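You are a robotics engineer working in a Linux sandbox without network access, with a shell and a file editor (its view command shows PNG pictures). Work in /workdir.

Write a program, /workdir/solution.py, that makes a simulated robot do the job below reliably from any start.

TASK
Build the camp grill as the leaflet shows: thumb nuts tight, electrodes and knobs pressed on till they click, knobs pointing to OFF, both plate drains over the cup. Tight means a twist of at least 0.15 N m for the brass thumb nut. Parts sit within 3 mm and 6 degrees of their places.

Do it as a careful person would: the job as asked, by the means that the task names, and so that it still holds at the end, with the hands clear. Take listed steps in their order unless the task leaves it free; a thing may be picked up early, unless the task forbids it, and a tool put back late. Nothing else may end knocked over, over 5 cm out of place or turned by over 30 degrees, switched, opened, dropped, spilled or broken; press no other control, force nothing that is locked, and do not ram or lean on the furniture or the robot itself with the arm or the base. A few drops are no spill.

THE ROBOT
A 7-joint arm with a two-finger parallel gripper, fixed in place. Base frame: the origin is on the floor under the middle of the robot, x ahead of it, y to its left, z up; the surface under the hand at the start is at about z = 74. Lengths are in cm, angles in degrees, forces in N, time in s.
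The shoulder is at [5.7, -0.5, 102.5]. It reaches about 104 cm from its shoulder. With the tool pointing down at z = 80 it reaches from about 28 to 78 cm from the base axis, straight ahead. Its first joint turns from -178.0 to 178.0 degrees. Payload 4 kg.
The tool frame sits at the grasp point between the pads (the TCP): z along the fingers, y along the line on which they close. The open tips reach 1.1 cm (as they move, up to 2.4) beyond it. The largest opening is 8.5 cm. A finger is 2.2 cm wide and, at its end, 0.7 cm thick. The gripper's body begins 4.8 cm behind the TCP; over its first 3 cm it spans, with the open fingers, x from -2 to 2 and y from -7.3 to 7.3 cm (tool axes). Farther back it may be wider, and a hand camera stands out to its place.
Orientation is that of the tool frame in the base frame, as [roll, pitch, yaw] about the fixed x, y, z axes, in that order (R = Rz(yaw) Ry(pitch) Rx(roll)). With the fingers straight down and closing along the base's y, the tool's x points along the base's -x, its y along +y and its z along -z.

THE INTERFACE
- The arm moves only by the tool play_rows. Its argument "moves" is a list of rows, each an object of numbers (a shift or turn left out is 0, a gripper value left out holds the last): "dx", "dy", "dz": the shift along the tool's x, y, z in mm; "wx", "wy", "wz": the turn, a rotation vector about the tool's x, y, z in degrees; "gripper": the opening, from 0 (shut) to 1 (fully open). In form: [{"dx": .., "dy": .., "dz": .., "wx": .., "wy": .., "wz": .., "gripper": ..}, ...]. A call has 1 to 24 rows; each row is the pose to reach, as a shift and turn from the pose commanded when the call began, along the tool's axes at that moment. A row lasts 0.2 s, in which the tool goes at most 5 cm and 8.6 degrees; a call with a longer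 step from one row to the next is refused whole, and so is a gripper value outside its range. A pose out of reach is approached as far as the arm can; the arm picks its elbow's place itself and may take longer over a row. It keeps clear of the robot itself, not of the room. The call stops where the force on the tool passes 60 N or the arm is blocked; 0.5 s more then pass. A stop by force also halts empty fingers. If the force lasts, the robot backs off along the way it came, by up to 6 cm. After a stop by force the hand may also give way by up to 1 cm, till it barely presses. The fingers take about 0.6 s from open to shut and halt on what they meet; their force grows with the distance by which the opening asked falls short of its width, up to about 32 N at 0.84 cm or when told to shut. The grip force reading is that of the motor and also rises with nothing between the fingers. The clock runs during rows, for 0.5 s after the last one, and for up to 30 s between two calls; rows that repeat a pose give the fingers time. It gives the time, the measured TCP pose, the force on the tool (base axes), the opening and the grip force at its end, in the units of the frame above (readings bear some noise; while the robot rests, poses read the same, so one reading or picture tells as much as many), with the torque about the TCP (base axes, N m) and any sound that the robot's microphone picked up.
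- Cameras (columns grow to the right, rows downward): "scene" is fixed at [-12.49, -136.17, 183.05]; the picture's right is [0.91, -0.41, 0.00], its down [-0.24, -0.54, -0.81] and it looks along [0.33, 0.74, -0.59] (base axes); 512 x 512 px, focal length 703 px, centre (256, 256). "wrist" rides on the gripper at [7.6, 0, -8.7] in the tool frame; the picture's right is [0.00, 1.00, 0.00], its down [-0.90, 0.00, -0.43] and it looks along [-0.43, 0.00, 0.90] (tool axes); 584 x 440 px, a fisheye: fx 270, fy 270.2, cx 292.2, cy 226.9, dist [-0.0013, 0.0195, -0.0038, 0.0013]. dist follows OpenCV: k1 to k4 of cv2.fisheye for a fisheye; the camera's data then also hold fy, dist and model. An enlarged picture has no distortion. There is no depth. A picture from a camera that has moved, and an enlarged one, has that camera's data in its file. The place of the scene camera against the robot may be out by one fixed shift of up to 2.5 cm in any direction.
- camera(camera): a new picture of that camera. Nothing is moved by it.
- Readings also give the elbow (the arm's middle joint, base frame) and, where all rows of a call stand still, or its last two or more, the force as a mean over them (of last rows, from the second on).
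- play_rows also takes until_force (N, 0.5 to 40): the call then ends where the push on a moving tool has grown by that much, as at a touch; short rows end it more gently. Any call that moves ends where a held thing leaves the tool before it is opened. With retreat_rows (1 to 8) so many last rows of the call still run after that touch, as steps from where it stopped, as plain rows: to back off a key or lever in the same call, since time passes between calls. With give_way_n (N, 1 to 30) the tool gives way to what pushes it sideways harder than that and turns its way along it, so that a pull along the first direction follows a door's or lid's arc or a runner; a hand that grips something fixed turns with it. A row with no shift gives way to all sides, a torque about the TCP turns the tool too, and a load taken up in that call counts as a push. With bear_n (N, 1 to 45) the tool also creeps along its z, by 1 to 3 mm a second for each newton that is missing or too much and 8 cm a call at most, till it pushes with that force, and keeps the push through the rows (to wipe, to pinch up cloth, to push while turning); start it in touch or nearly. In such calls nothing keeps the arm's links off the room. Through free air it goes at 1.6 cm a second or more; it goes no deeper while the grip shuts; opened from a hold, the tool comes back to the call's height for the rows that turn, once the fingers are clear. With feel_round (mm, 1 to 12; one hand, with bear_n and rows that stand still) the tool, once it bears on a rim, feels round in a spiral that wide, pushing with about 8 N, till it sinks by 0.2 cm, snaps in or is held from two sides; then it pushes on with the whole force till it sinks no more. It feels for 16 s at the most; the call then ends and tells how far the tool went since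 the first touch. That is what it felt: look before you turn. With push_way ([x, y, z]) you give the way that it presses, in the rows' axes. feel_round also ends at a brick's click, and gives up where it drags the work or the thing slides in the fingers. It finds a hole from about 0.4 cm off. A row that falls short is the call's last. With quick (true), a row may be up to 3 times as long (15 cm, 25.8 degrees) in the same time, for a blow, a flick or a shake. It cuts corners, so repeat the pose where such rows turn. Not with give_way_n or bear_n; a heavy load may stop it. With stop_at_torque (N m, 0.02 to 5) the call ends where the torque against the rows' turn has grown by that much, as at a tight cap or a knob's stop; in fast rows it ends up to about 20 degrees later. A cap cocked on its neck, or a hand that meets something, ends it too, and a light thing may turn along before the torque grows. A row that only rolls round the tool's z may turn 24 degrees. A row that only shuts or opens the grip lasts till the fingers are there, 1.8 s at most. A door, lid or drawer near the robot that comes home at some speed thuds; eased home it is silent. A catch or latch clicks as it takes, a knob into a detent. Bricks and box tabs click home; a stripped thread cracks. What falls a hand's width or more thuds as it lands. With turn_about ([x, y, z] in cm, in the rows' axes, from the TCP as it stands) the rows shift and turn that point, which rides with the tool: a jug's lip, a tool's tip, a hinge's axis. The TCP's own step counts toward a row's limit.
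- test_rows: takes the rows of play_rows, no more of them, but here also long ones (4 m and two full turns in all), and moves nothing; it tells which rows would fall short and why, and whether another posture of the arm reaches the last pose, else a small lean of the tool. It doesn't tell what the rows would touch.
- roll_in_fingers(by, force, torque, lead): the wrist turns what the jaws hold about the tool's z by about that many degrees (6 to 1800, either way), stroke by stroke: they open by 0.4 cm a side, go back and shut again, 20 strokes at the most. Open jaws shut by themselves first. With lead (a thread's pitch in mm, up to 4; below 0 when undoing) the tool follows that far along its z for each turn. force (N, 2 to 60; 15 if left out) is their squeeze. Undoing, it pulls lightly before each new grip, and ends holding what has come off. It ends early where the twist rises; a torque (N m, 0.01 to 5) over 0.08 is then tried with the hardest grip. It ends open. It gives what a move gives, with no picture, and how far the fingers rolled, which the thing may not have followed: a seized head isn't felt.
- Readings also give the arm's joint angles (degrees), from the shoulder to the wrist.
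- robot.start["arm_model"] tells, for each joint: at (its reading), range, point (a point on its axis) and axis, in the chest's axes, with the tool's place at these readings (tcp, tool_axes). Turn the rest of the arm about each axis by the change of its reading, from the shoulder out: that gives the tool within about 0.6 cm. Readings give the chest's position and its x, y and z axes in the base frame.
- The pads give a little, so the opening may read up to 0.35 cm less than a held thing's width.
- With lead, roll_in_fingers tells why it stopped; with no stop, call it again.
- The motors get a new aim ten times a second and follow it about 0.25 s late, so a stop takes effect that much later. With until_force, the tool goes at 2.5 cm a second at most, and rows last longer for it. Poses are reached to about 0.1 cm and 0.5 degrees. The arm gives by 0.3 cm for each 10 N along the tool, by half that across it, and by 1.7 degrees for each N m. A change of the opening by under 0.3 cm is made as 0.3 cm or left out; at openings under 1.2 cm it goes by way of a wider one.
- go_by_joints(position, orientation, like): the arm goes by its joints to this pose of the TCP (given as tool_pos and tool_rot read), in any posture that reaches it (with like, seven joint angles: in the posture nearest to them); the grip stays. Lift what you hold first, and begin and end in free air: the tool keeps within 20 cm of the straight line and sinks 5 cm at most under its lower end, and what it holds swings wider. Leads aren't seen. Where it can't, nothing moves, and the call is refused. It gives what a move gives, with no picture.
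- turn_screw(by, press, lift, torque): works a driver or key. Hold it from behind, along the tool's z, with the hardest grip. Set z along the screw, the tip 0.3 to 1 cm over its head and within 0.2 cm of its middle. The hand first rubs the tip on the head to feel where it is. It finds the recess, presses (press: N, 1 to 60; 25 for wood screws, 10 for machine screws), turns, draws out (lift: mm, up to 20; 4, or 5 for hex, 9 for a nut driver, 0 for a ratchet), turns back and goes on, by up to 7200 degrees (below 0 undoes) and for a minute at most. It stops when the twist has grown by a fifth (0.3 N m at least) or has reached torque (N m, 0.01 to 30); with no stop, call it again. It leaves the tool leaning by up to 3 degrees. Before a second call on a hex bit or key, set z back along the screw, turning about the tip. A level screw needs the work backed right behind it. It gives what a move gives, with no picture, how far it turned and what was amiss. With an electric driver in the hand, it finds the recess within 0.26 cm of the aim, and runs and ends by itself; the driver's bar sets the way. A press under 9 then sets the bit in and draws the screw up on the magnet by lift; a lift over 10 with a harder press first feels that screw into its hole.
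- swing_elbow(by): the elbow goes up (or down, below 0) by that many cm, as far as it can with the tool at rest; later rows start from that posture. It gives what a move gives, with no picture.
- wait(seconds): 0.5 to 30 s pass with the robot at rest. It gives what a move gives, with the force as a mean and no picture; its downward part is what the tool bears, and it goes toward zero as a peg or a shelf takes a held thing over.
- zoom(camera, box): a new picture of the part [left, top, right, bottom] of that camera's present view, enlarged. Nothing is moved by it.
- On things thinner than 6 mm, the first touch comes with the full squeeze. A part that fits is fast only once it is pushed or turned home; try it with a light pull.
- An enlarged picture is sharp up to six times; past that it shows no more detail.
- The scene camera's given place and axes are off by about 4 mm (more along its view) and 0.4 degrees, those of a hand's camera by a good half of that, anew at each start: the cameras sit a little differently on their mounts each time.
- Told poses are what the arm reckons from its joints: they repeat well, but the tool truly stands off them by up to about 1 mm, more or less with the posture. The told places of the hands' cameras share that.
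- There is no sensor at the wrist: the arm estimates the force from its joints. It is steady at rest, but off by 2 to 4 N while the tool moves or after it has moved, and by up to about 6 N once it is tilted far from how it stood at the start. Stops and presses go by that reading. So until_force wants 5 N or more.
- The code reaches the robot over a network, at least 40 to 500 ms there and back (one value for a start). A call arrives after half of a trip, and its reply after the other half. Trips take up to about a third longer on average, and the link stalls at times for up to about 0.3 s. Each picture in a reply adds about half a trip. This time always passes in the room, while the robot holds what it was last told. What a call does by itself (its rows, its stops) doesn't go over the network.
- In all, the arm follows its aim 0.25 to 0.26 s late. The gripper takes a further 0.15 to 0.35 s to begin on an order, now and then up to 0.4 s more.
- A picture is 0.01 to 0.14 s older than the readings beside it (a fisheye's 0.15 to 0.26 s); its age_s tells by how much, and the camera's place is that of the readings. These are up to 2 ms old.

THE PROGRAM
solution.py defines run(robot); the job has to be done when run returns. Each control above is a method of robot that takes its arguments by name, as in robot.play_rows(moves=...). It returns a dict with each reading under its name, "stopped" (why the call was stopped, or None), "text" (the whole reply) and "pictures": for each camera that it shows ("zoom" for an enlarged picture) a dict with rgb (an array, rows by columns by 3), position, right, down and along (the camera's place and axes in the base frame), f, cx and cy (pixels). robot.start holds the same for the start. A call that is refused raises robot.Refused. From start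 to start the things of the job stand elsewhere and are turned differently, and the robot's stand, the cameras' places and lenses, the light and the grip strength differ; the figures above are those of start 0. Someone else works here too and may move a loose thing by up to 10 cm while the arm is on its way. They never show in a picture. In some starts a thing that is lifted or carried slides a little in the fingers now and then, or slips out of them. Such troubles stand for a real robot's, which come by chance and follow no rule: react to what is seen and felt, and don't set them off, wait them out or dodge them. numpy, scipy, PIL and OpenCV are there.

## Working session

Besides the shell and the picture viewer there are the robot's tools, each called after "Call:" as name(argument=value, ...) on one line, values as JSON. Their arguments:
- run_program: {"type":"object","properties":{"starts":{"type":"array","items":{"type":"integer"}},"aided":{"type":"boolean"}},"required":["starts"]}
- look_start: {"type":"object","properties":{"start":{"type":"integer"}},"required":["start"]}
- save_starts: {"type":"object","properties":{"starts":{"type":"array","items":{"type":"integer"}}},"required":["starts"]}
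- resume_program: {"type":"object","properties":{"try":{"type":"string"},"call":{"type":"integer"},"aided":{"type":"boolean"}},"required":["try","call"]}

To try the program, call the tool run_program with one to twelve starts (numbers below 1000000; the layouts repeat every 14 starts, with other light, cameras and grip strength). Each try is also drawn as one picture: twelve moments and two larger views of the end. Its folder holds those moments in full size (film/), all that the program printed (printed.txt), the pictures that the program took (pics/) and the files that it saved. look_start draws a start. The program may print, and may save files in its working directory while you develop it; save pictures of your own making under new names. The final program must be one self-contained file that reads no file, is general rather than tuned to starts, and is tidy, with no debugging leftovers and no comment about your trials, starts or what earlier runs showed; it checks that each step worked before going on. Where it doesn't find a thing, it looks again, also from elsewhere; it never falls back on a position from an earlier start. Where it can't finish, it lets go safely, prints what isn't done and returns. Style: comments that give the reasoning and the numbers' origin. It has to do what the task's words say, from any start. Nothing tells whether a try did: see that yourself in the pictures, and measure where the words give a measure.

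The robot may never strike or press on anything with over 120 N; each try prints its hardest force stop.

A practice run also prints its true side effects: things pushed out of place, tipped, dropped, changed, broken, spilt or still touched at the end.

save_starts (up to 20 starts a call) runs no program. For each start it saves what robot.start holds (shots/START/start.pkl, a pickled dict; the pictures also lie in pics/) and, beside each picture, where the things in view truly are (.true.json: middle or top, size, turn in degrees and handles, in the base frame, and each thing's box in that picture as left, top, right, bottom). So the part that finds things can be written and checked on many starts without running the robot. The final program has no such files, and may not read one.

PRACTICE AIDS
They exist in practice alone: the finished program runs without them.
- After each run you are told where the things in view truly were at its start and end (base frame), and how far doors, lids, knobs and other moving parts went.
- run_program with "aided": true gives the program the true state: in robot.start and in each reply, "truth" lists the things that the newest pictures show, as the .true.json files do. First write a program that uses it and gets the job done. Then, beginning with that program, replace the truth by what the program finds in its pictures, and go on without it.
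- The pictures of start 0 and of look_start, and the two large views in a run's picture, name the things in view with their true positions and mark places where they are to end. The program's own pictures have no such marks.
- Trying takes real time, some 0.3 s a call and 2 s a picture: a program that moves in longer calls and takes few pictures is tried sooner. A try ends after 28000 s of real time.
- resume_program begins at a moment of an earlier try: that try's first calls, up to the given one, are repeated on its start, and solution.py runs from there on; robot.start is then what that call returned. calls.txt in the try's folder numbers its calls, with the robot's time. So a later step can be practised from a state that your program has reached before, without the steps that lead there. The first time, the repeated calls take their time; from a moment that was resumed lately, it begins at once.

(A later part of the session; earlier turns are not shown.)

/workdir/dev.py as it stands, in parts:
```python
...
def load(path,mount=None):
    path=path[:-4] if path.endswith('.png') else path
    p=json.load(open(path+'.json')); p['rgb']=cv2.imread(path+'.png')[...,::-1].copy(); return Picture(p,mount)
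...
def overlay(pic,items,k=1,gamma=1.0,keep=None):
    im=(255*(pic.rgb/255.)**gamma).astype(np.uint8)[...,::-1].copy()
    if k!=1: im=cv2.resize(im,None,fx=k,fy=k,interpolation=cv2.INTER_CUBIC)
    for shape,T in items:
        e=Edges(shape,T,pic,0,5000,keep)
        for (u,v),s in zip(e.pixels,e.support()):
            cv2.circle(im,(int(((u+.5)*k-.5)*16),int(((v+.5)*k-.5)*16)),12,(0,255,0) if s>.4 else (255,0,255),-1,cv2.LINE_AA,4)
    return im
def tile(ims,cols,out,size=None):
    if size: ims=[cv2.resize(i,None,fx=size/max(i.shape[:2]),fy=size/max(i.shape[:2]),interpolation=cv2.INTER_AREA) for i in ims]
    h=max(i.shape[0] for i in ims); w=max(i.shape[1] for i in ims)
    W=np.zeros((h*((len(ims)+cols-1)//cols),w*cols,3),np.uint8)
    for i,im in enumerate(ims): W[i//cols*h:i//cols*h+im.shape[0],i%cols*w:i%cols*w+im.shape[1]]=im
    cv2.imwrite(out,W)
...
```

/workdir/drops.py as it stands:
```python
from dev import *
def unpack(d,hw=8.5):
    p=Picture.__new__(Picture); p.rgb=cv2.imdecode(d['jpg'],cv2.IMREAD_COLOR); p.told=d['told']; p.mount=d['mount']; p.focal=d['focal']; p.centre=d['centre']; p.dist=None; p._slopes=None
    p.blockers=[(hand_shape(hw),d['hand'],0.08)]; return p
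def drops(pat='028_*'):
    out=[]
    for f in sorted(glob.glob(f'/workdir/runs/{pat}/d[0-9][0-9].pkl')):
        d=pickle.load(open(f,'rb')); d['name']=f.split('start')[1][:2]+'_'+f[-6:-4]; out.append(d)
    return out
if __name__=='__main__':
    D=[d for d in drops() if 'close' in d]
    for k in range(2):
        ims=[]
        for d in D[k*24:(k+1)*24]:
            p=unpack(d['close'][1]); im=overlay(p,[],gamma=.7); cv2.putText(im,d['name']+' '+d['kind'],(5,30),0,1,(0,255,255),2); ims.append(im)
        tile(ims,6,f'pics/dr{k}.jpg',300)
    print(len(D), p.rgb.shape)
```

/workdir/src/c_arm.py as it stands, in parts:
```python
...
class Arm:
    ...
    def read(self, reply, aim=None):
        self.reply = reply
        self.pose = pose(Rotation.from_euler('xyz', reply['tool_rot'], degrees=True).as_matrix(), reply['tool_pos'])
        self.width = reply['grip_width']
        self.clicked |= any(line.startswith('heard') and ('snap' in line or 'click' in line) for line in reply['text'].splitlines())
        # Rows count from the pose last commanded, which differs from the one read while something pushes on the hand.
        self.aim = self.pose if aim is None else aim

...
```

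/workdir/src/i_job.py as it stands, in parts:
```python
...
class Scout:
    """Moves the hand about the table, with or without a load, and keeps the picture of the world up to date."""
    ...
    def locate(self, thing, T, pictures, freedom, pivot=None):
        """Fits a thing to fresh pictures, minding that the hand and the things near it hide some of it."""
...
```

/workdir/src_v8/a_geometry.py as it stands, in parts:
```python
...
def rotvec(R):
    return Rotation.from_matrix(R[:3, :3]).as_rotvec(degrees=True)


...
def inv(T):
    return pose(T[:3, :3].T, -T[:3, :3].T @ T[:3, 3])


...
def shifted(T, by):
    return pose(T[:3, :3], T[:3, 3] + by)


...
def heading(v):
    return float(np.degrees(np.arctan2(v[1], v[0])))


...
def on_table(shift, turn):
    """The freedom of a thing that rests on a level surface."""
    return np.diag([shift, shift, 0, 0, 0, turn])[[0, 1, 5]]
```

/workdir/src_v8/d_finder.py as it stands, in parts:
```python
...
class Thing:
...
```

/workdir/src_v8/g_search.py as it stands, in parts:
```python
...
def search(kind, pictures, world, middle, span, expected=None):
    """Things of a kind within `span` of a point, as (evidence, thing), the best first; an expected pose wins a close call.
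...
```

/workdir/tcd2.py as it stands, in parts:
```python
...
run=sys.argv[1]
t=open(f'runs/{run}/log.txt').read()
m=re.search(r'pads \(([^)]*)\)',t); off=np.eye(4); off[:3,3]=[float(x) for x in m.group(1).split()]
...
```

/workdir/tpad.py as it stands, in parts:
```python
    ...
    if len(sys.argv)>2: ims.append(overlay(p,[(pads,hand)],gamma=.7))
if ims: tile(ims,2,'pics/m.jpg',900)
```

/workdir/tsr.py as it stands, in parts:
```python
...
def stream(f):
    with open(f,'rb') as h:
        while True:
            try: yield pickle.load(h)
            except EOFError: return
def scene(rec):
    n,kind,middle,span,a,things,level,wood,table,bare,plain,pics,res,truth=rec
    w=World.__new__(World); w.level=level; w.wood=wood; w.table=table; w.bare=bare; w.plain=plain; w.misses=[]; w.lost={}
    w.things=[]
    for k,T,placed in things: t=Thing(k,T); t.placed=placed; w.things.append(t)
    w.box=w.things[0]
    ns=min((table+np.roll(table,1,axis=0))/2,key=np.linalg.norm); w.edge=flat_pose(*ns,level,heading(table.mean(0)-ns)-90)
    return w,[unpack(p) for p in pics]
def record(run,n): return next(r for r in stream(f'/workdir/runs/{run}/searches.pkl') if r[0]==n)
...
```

```bash
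cd /workdir && cat > t87.py <<'E'
import cv2,numpy as np,sys
run=sys.argv[1]; ims=[]
for n in sys.argv[2:]:
    im=cv2.imread(f'runs/{run}/s{int(n):04d}_close.jpg'); w=im.shape[1]//3
    x=cv2.resize(im[:,w:2*w],(380,380)); cv2.putText(x,n,(5,25),0,.8,(0,255,255),2); ims.append(x)
while len(ims)%4: ims.append(0*ims[0])
cv2.imwrite('pics/m.jpg',np.concatenate([np.concatenate(ims[i:i+4],1) for i in range(0,len(ims),4)],0))
E
python3 t87.py 046_start87 503 520 531 542 553 564 575 586 597 610 621 633 644 655 669 680; sed -n 105,125p src/b_shapes.py
```

```text
    'nut': nut_shape(),
    'electrode': Shape([lathe([(0.24, -1.3), (0.32, -1.05), (0.32, 0)], count=16), lathe([(0.65, 0), (0.65, 1.7), (0.4, 2.0)]),
                        lathe([(0.08, 2.0), (0.08, 2.8)], count=6)], (), 0.08),
    'tent': tent_shape(),
    'knob': knob_shape(),
    'cup': cup_shape(),
    'flat plate': plate_shape(1),
    'ribbed plate': plate_shape(-1),
    'back guard': guard_shape(8.9),
    'side guard': guard_shape(5.8),
    'rack': Shape(rack_solids(), (), 0.15),
    'full rack': Shape(rack_solids() + [guard_sheet(half, i * RACK_PITCH, RACK_FLOOR) for i, half in ((-1, 8.9), (0, 5.8), (1, 5.8))], (), 0.25),
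    'block': Shape([block(-4.2, 4.2, -2, 2, 0, BLOCK_TOP)],
                   [mark(circle(s * BLOCK_HOLE_X, 0, BLOCK_TOP, 0.42, 16), EZ) for s in (-1, 1)], 0.15),
    'cradle': Shape([block(-5, 5, -6, 6, 0, 0.55)] + [block(a, b, y - 0.4, y + 0.4, 0.55, 1.38) for y in (-3, 3)
                                                      for a, b in ((-4.4, -3.47), (-1.55, 1.55), (3.47, 4.4))], (), 0.2),
    'table edge': Shape([block(-60, 60, 0, 5, -0.1, -0.05, drawn=False)], [mark([(-60, 0, 0), (60, 0, 0)], EZ)], 1.0),
    'leaflet': Shape([prism([(0, 0), (15.25, 26.4), (15.5, 26.25), (0.25, -0.15)], -20.9, 20.9, (1, 2, 0))], (), 1.0),
}

[ WARN:0@0.010] global loadsave.cpp:275 findDecoder imread_('runs/046_start87/s0520_close.jpg'): can't open/read file: check file path/integrity
Traceback (most recent call last):
  File "/workdir/t87.py", line 4, in <module>
    im=cv2.imread(f'runs/{run}/s{int(n):04d}_close.jpg'); w=im.shape[1]//3
                                                            ^^^^^^^^
AttributeError: 'NoneType' object has no attribute 'shape'
```

View /workdir/pics/m.jpg

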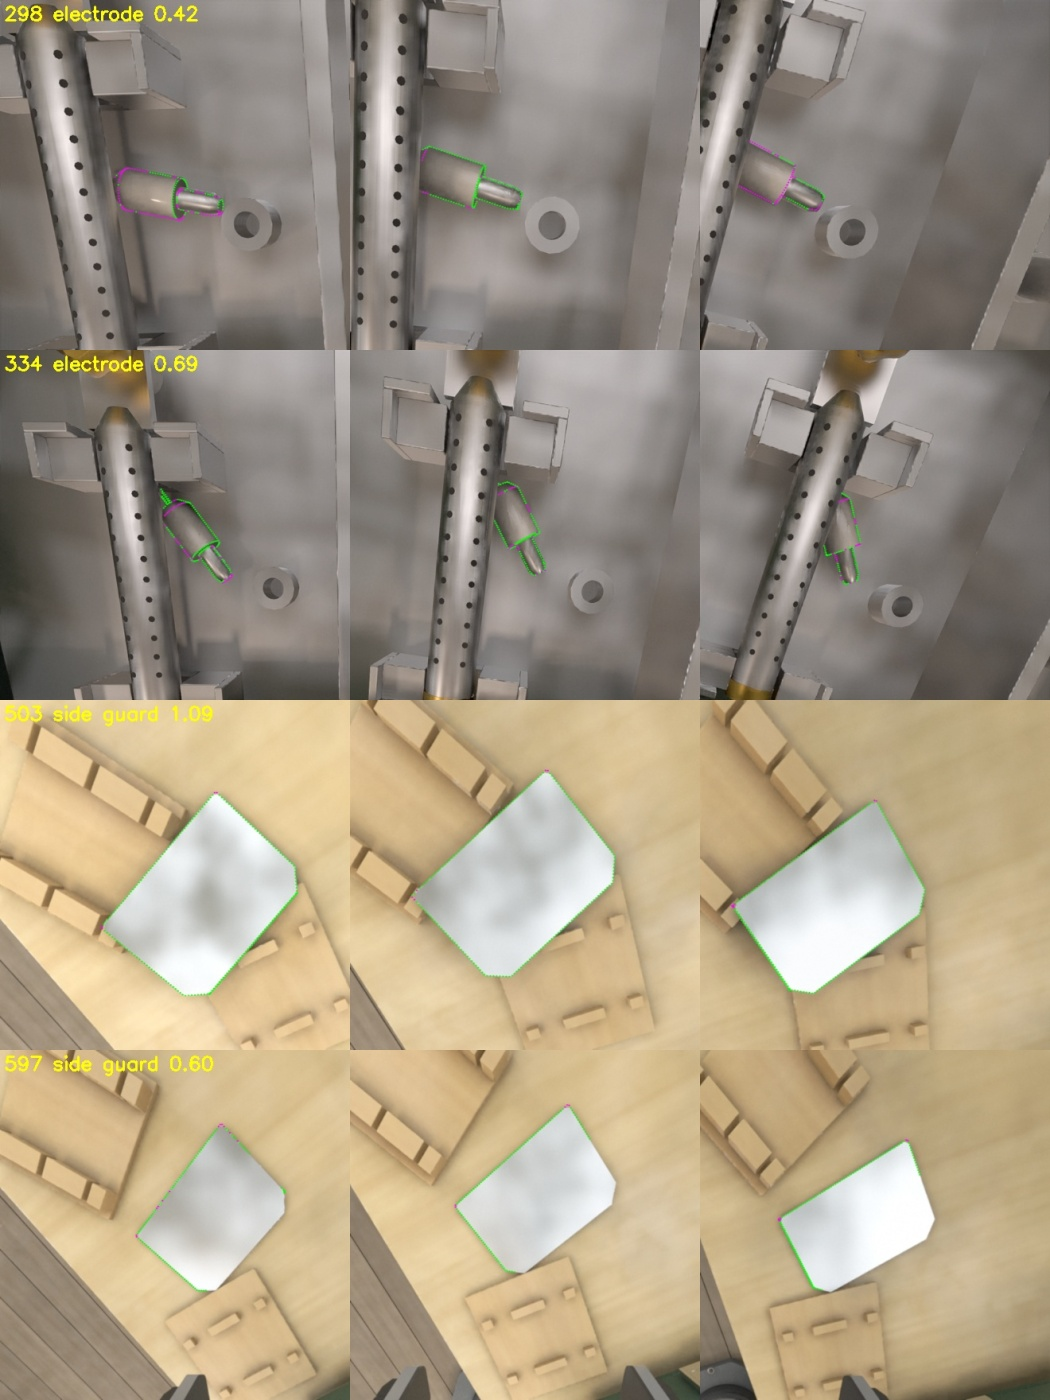

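```bash
cd /workdir && sed -i "s|im=cv2.imread(f'runs/{run}/s{int(n):04d}_close.jpg')|im=cv2.imread(__import__('glob').glob(f'runs/{run}/s{int(n):04d}_*.jpg')[0])|" t87.py && python3 t87.py 046_start87 503 520 531 542 553 564 575 586 597 610 621 633 644 655 669 680
```

```text
(no output)
```

View /workdir/pics/m.jpg

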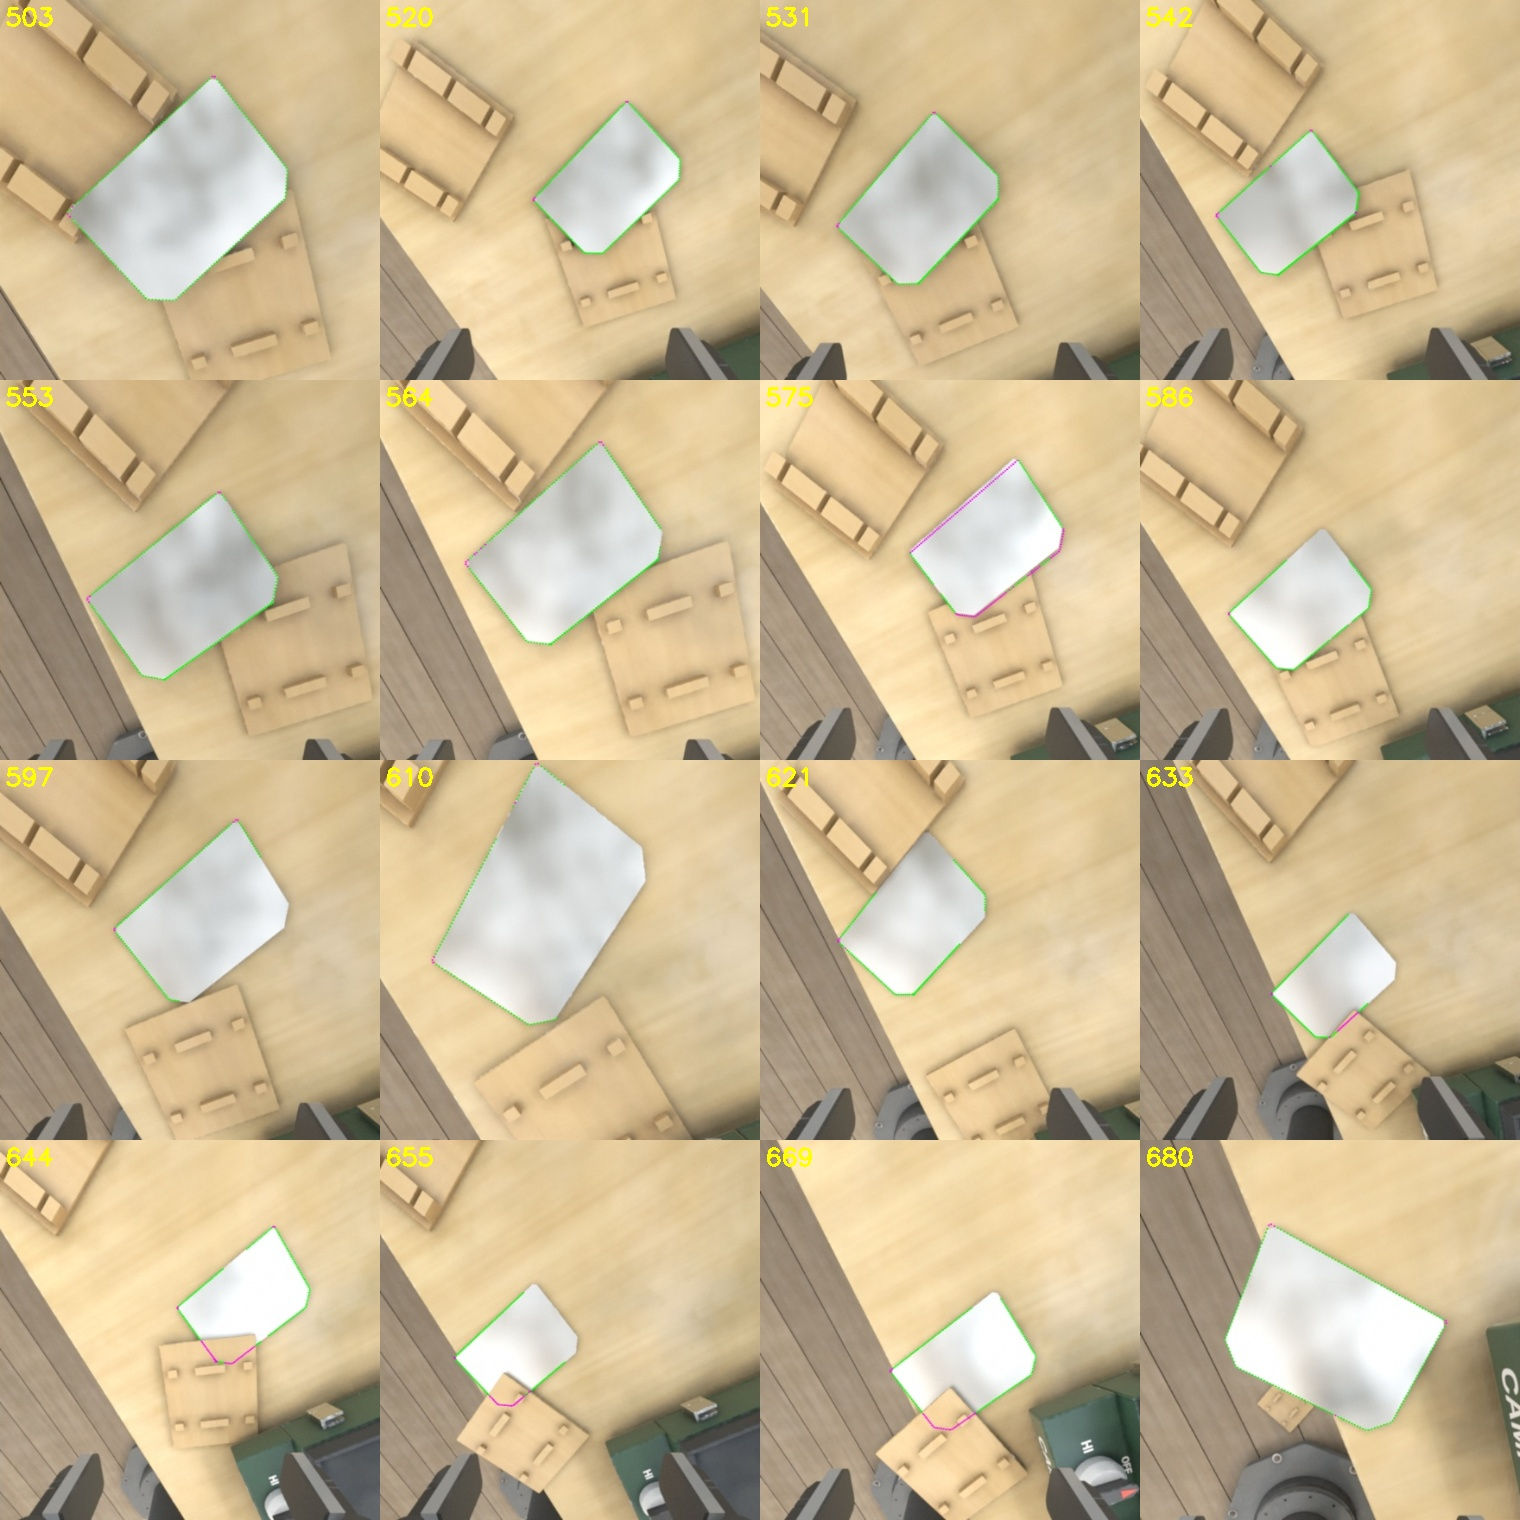

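```bash
cd /workdir && cat tsr.py; grep -n "cradle\|found rack\|full rack" runs/046_start87/log.txt | cut -c1-200; cat > t1.py <<'E'
from dev import *
import tsr,sys
for n in (503,597,610):
    rec=tsr.record('046_start87',n)
    print(n,[(k,np.round(T[:3,3],1).tolist(),round(heading(T[:3,0]))) for k,T,p in rec[5] if k in('cradle','rack','block')])
E
PYTHONPATH=.:$PYTHONPATH python3 t1.py; python3 - <<'E'
import json,glob
for f in glob.glob('/workdir/shots/3/pics/*scene*.true.json'):
    d=json.load(open(f)); d=d if isinstance(d,list) else d.get('things',d)
    for t in d:
        if any(k in t['name'] for k in ('cradle','rack','block','stand')): print(t)
E
```

```text
# replay searches of a run: tsr.py run n1 n2 ...
from drops import *
import time
def stream(f):
    with open(f,'rb') as h:
        while True:
            try: yield pickle.load(h)
            except EOFError: return
def scene(rec):
    n,kind,middle,span,a,things,level,wood,table,bare,plain,pics,res,truth=rec
    w=World.__new__(World); w.level=level; w.wood=wood; w.table=table; w.bare=bare; w.plain=plain; w.misses=[]; w.lost={}
    w.things=[]
    for k,T,placed in things: t=Thing(k,T); t.placed=placed; w.things.append(t)
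    w.box=w.things[0]
    ns=min((table+np.roll(table,1,axis=0))/2,key=np.linalg.norm); w.edge=flat_pose(*ns,level,heading(table.mean(0)-ns)-90)
    return w,[unpack(p) for p in pics]
def record(run,n): return next(r for r in stream(f'/workdir/runs/{run}/searches.pkl') if r[0]==n)
if __name__=='__main__':
    want=[int(x) for x in sys.argv[2:]]
    for rec in stream(f'/workdir/runs/{sys.argv[1]}/searches.pkl'):
        n,kind,middle,span,a=rec[:5]
        if not want: print(n,kind,span,[round(s,2) for s,_ in rec[12][:2]],end='; '); continue
        if n not in want: continue
        w,pics=scene(rec); t0=time.time(); f=search(kind,pics,w,middle,span,*a)
        print(n,kind,span,'%.0fs'%(time.time()-t0),'truth',[(np.round(t['centre'],1).tolist(),t.get('tilt')) for t in rec[13] if kind.split()[0] in t['name']])
        for s,t in f[:6]: print('   %.2f'%s,t.middle.round(1),round(angle(t.pose[:3,2],EZ)),'low %.2f'%(t.corners[:,2].min()-w.level),'edge y %.1f'%(inv(w.edge)@np.r_[t.middle,1])[1])
5:[27] found full rack (37.50 74.98) -17.21 0.21
18:[27] found cradle (36.35 55.18) 172.63 0.03
33:[48] cradle (((36.44 55.06) 0.60) ((31.54 55.69) 0.20))
503 [('rack', [31.1, 70.2, 74.0], 28), ('block', [42.0, -17.6, 74.0], 0), ('cradle', [36.4, 55.1, 74.0], 173)]
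597 [('rack', [31.1, 70.2, 74.0], 28), ('block', [42.0, -17.6, 74.0], 0), ('cradle', [36.4, 55.1, 74.0], 173)]
610 [('rack', [31.1, 70.2, 74.0], 28), ('block', [42.0, -17.6, 74.0], 0), ('cradle', [36.4, 55.1, 74.0], 173)]
```

```bash
cd /workdir && grep -n "^def fit" -A30 src/a_geometry.py; grep -n "def on_table" -A6 src/*.py | head -20; cat > t1.py <<'E'
from dev import *
import tsr,sys,re,time
run=sys.argv[1]
L=open(f'runs/{run}/log.txt').read().splitlines()
draws={}
for l in L:
    if ' drawn ' in l:
        last=np.array([float(x) for x in re.search(r'got \(([^)]*)\)',l).group(1).split()])
    elif ' examine ' in l and 'last' in globals() and last is not None:
        draws[int(l[1:l.index(']')])]=last; last=None
poses={};ims=[]
for rec in tsr.stream(f'runs/{run}/searches.pkl'):
    n=rec[0]
    if n not in draws or not rec[12]: continue
    w,pics=tsr.scene(rec); thing=Thing(rec[1],rec[12][0][1]); w.things.append(thing); by=draws[n]*(1,1,0)
    for s in w.things:
        if s.kind in poses: s.pose=poses[s.kind]
    S=Scout.__new__(Scout); S.world=w; S.held=None; ov=[]
    for s in w.things:
        if s.kind in ('cradle','rack','block') and np.linalg.norm(s.middle-thing.middle)<s.shape.radius+thing.shape.radius+np.linalg.norm(by):
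            t0=time.time()
            f=[S.locate(s,shifted(s.pose,t*by),pics,on_table(1.0,8)) for t in np.linspace(0,1,int(np.linalg.norm(by)/2)+2)]
            T,sh=max(f,key=lambda x:x[1])
            print(n,s.kind,by[:2].round(1),[round(x[1],2) for x in f],(T-s.pose)[:2,3].round(1),round(rotvec(T@inv(s.pose))[2]),'%.0fs'%(time.time()-t0))
            if sh>0.3: poses[s.kind]=s.pose=T
            ov.append((s.shape,s.pose))
    ims.append(overlay(pics[1],ov,gamma=.7))
tile(ims,4,'pics/m.jpg',380)
E
PYTHONPATH=.:$PYTHONPATH python3 t1.py 046_start87
```

```text
391:def fit(shape, T, pictures, freedom, pivot=None, keep=None):
392-    """Moves a shape onto the pictures. Each row of freedom is a twist that it may be off by (one sigma).
393-
394-    Returns the pose and the share of its visible edges that the pictures show.
395-    """
396-    freedom = np.asarray(freedom, float)
397-    pivot = apply(T, shape.middle) if pivot is None else pivot
398-    spread, so_far = np.ones(len(freedom)), np.zeros(len(freedom))
399-    slack = np.linalg.norm(freedom[:, :3], axis=1).max() + np.radians(np.linalg.norm(freedom[:, 3:], axis=1).max()) * shape.radius / 2
400-    rng = np.random.default_rng(0)
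401-    for size in (1.0, 0.4, 0, 0):
402-        found = [Edges(shape, T, p, max(0.15, 2.2 * slack * size), 350 if size else 900, keep) for p in pictures]
403-        found = [e for e in found if len(e.index)]
404-        if not found:
405-            return T, 0.0
406-        jacobians = [e.motion(pivot) @ freedom.T for e in found]
407-        step = best_guess(found, jacobians, spread * size, 0.1 * slack * size, rng) if size else 0 * spread
408-        step = settle(found, jacobians, spread, step, so_far)
409-        so_far = so_far + step
410-        T = moved(T, step @ freedom, pivot)
411-        pivot = pivot + (step @ freedom)[:3]
412-    return T, support([Edges(shape, T, p, 0, 900, keep) for p in pictures])
413-
414-
415-def on_table(shift, turn):
416-    """The freedom of a thing that rests on a level surface."""
417-    return np.diag([shift, shift, 0, 0, 0, turn])[[0, 1, 5]]
src/a_geometry.py:415:def on_table(shift, turn):
src/a_geometry.py-416-    """The freedom of a thing that rests on a level surface."""
src/a_geometry.py-417-    return np.diag([shift, shift, 0, 0, 0, turn])[[0, 1, 5]]
--
src/e_world.py:135:    def on_table(self, points, margin):
src/e_world.py-136-        """Which points lie over the table, were it larger by a margin."""
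src/e_world.py-137-        sides = self.table[[1, 3]] - self.table[0]
src/e_world.py-138-        return (np.abs((points[..., :2] - self.table.mean(0)) @ unit(sides).T) < np.linalg.norm(sides, axis=1) / 2 + margin).all(-1)
src/e_world.py-139-
src/e_world.py-140-    def relief(self, *without):
src/e_world.py-141-        return Relief([thing for thing in self.things if thing not in without], self.edge)
520 rack [ 6.7 -3.7] [0.61, 0.61, 0.34, 0.06, 0.06] [-0.1 -0.2] -1 1s
520 cradle [ 6.7 -3.7] [0.15, 0.62, 0.62, 0.62, 0.19] [ 3.6 -2.5] -2 1s
531 rack [-4.5  0.1] [0.63, 0.63, 0.63, 0.28] [-0.  0.] 0 1s
531 cradle [-4.5  0.1] [0.17, 0.61, 0.61, 0.61] [-4.  -0.2] 3 1s
542 rack [-7.8  0.1] [0.61, 0.61, 0.25, 0.36, 0.25] [ 0. -0.] 0 1s
542 cradle [-7.8  0.1] [0.65, 0.65, 0.2, 0.07, 0.13] [-0.1 -0.1] 0 1s
553 rack [-1.  -1.9] [0.58, 0.58, 0.58] [-0.  0.] 0 1s
553 cradle [-1.  -1.9] [0.61, 0.61, 0.61] [-0.7 -1.8] 3 1s
564 rack [1.2 2.2] [0.62, 0.62, 0.62] [-0. -0.] 0 1s
564 cradle [1.2 2.2] [0.63, 0.63, 0.63] [0. 0.] 0 1s
575 rack [7.9 0.2] [0.53, 0.53, 0.22, 0.19, 0.19] [ 0.  -0.1] 0 1s
575 cradle [7.9 0.2] [0.55, 0.55, 0.15, 0.06, 0.12] [0.1 0. ] 0 1s
586 rack [-6.6 -3.7] [0.61, 0.61, 0.26, 0.35, 0.35] [0.  0.1] 0 1s
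586 cradle [-6.6 -3.7] [0.05, 0.62, 0.62, 0.62, 0.62] [-4.8 -2.9] 0 1s
597 rack [4.2 2.5] [0.6, 0.6, 0.25, 0.25] [-0. -0.] 0 1s
597 cradle [4.2 2.5] [0.64, 0.64, 0.64, 0.21] [ 0. -0.] 0 1s
610 rack [-5.8 -9.9] [0.56, 0.56, 0.18, 0.18, 0.17, 0.17, 0.13] [-0.1  0. ] 0 1s
610 cradle [-5.8 -9.9] [0.18, 0.6, 0.6, 0.6, 0.26, 0.14, 0.1] [-1.  -3.5] 11 1s
621 rack [-3.7  6.9] [0.29, 0.59, 0.59, 0.59, 0.37] [-1.2  2.8] -3 1s
621 cradle [-3.7  6.9] [0.64, 0.64, 0.22, 0.22, 0.09] [-0.  0.] 0 1s
633 rack [ -0.4 -10.8] [0.56, 0.56, 0.26, 0.18, 0.06, 0.09, 0.09] [-0.   0.1] 0 1s
633 cradle [ -0.4 -10.8] [0.57, 0.57, 0.09, 0.11, 0.08, 0.17, 0.17] [-2.1 -1.3] 21 1s
644 rack [11.7 -1. ] [0.59, 0.59, 0.59, 0.27, 0.37, 0.11, 0.05] [0. 0.] 0 1s
644 cradle [11.7 -1. ] [0.03, 0.04, 0.04, 0.04, 0.04, 0.03, 0.05] [12.6 -1.7] 4 1s
655 rack [-11.7   0.1] [0.58, 0.58, 0.28, 0.34, 0.26, 0.26, 0.13] [-0. -0.] 0 1s
655 cradle [-11.7   0.1] [0.3, 0.66, 0.66, 0.66, 0.23, 0.14, 0.25] [-4.   1.4] -4 1s
669 cradle [-0.  -7.5] [0.14, 0.23, 0.23, 0.63, 0.63] [-0.3 -7.1] -7 1s
680 cradle [-3.7 -3. ] [0.05, 0.05, 0.06, 0.2] [-6.2 -2.3] -17 1s
691 cradle [ 0.1 -0.7] [0.15, 0.15] [0.1 1.9] -4 0s
```

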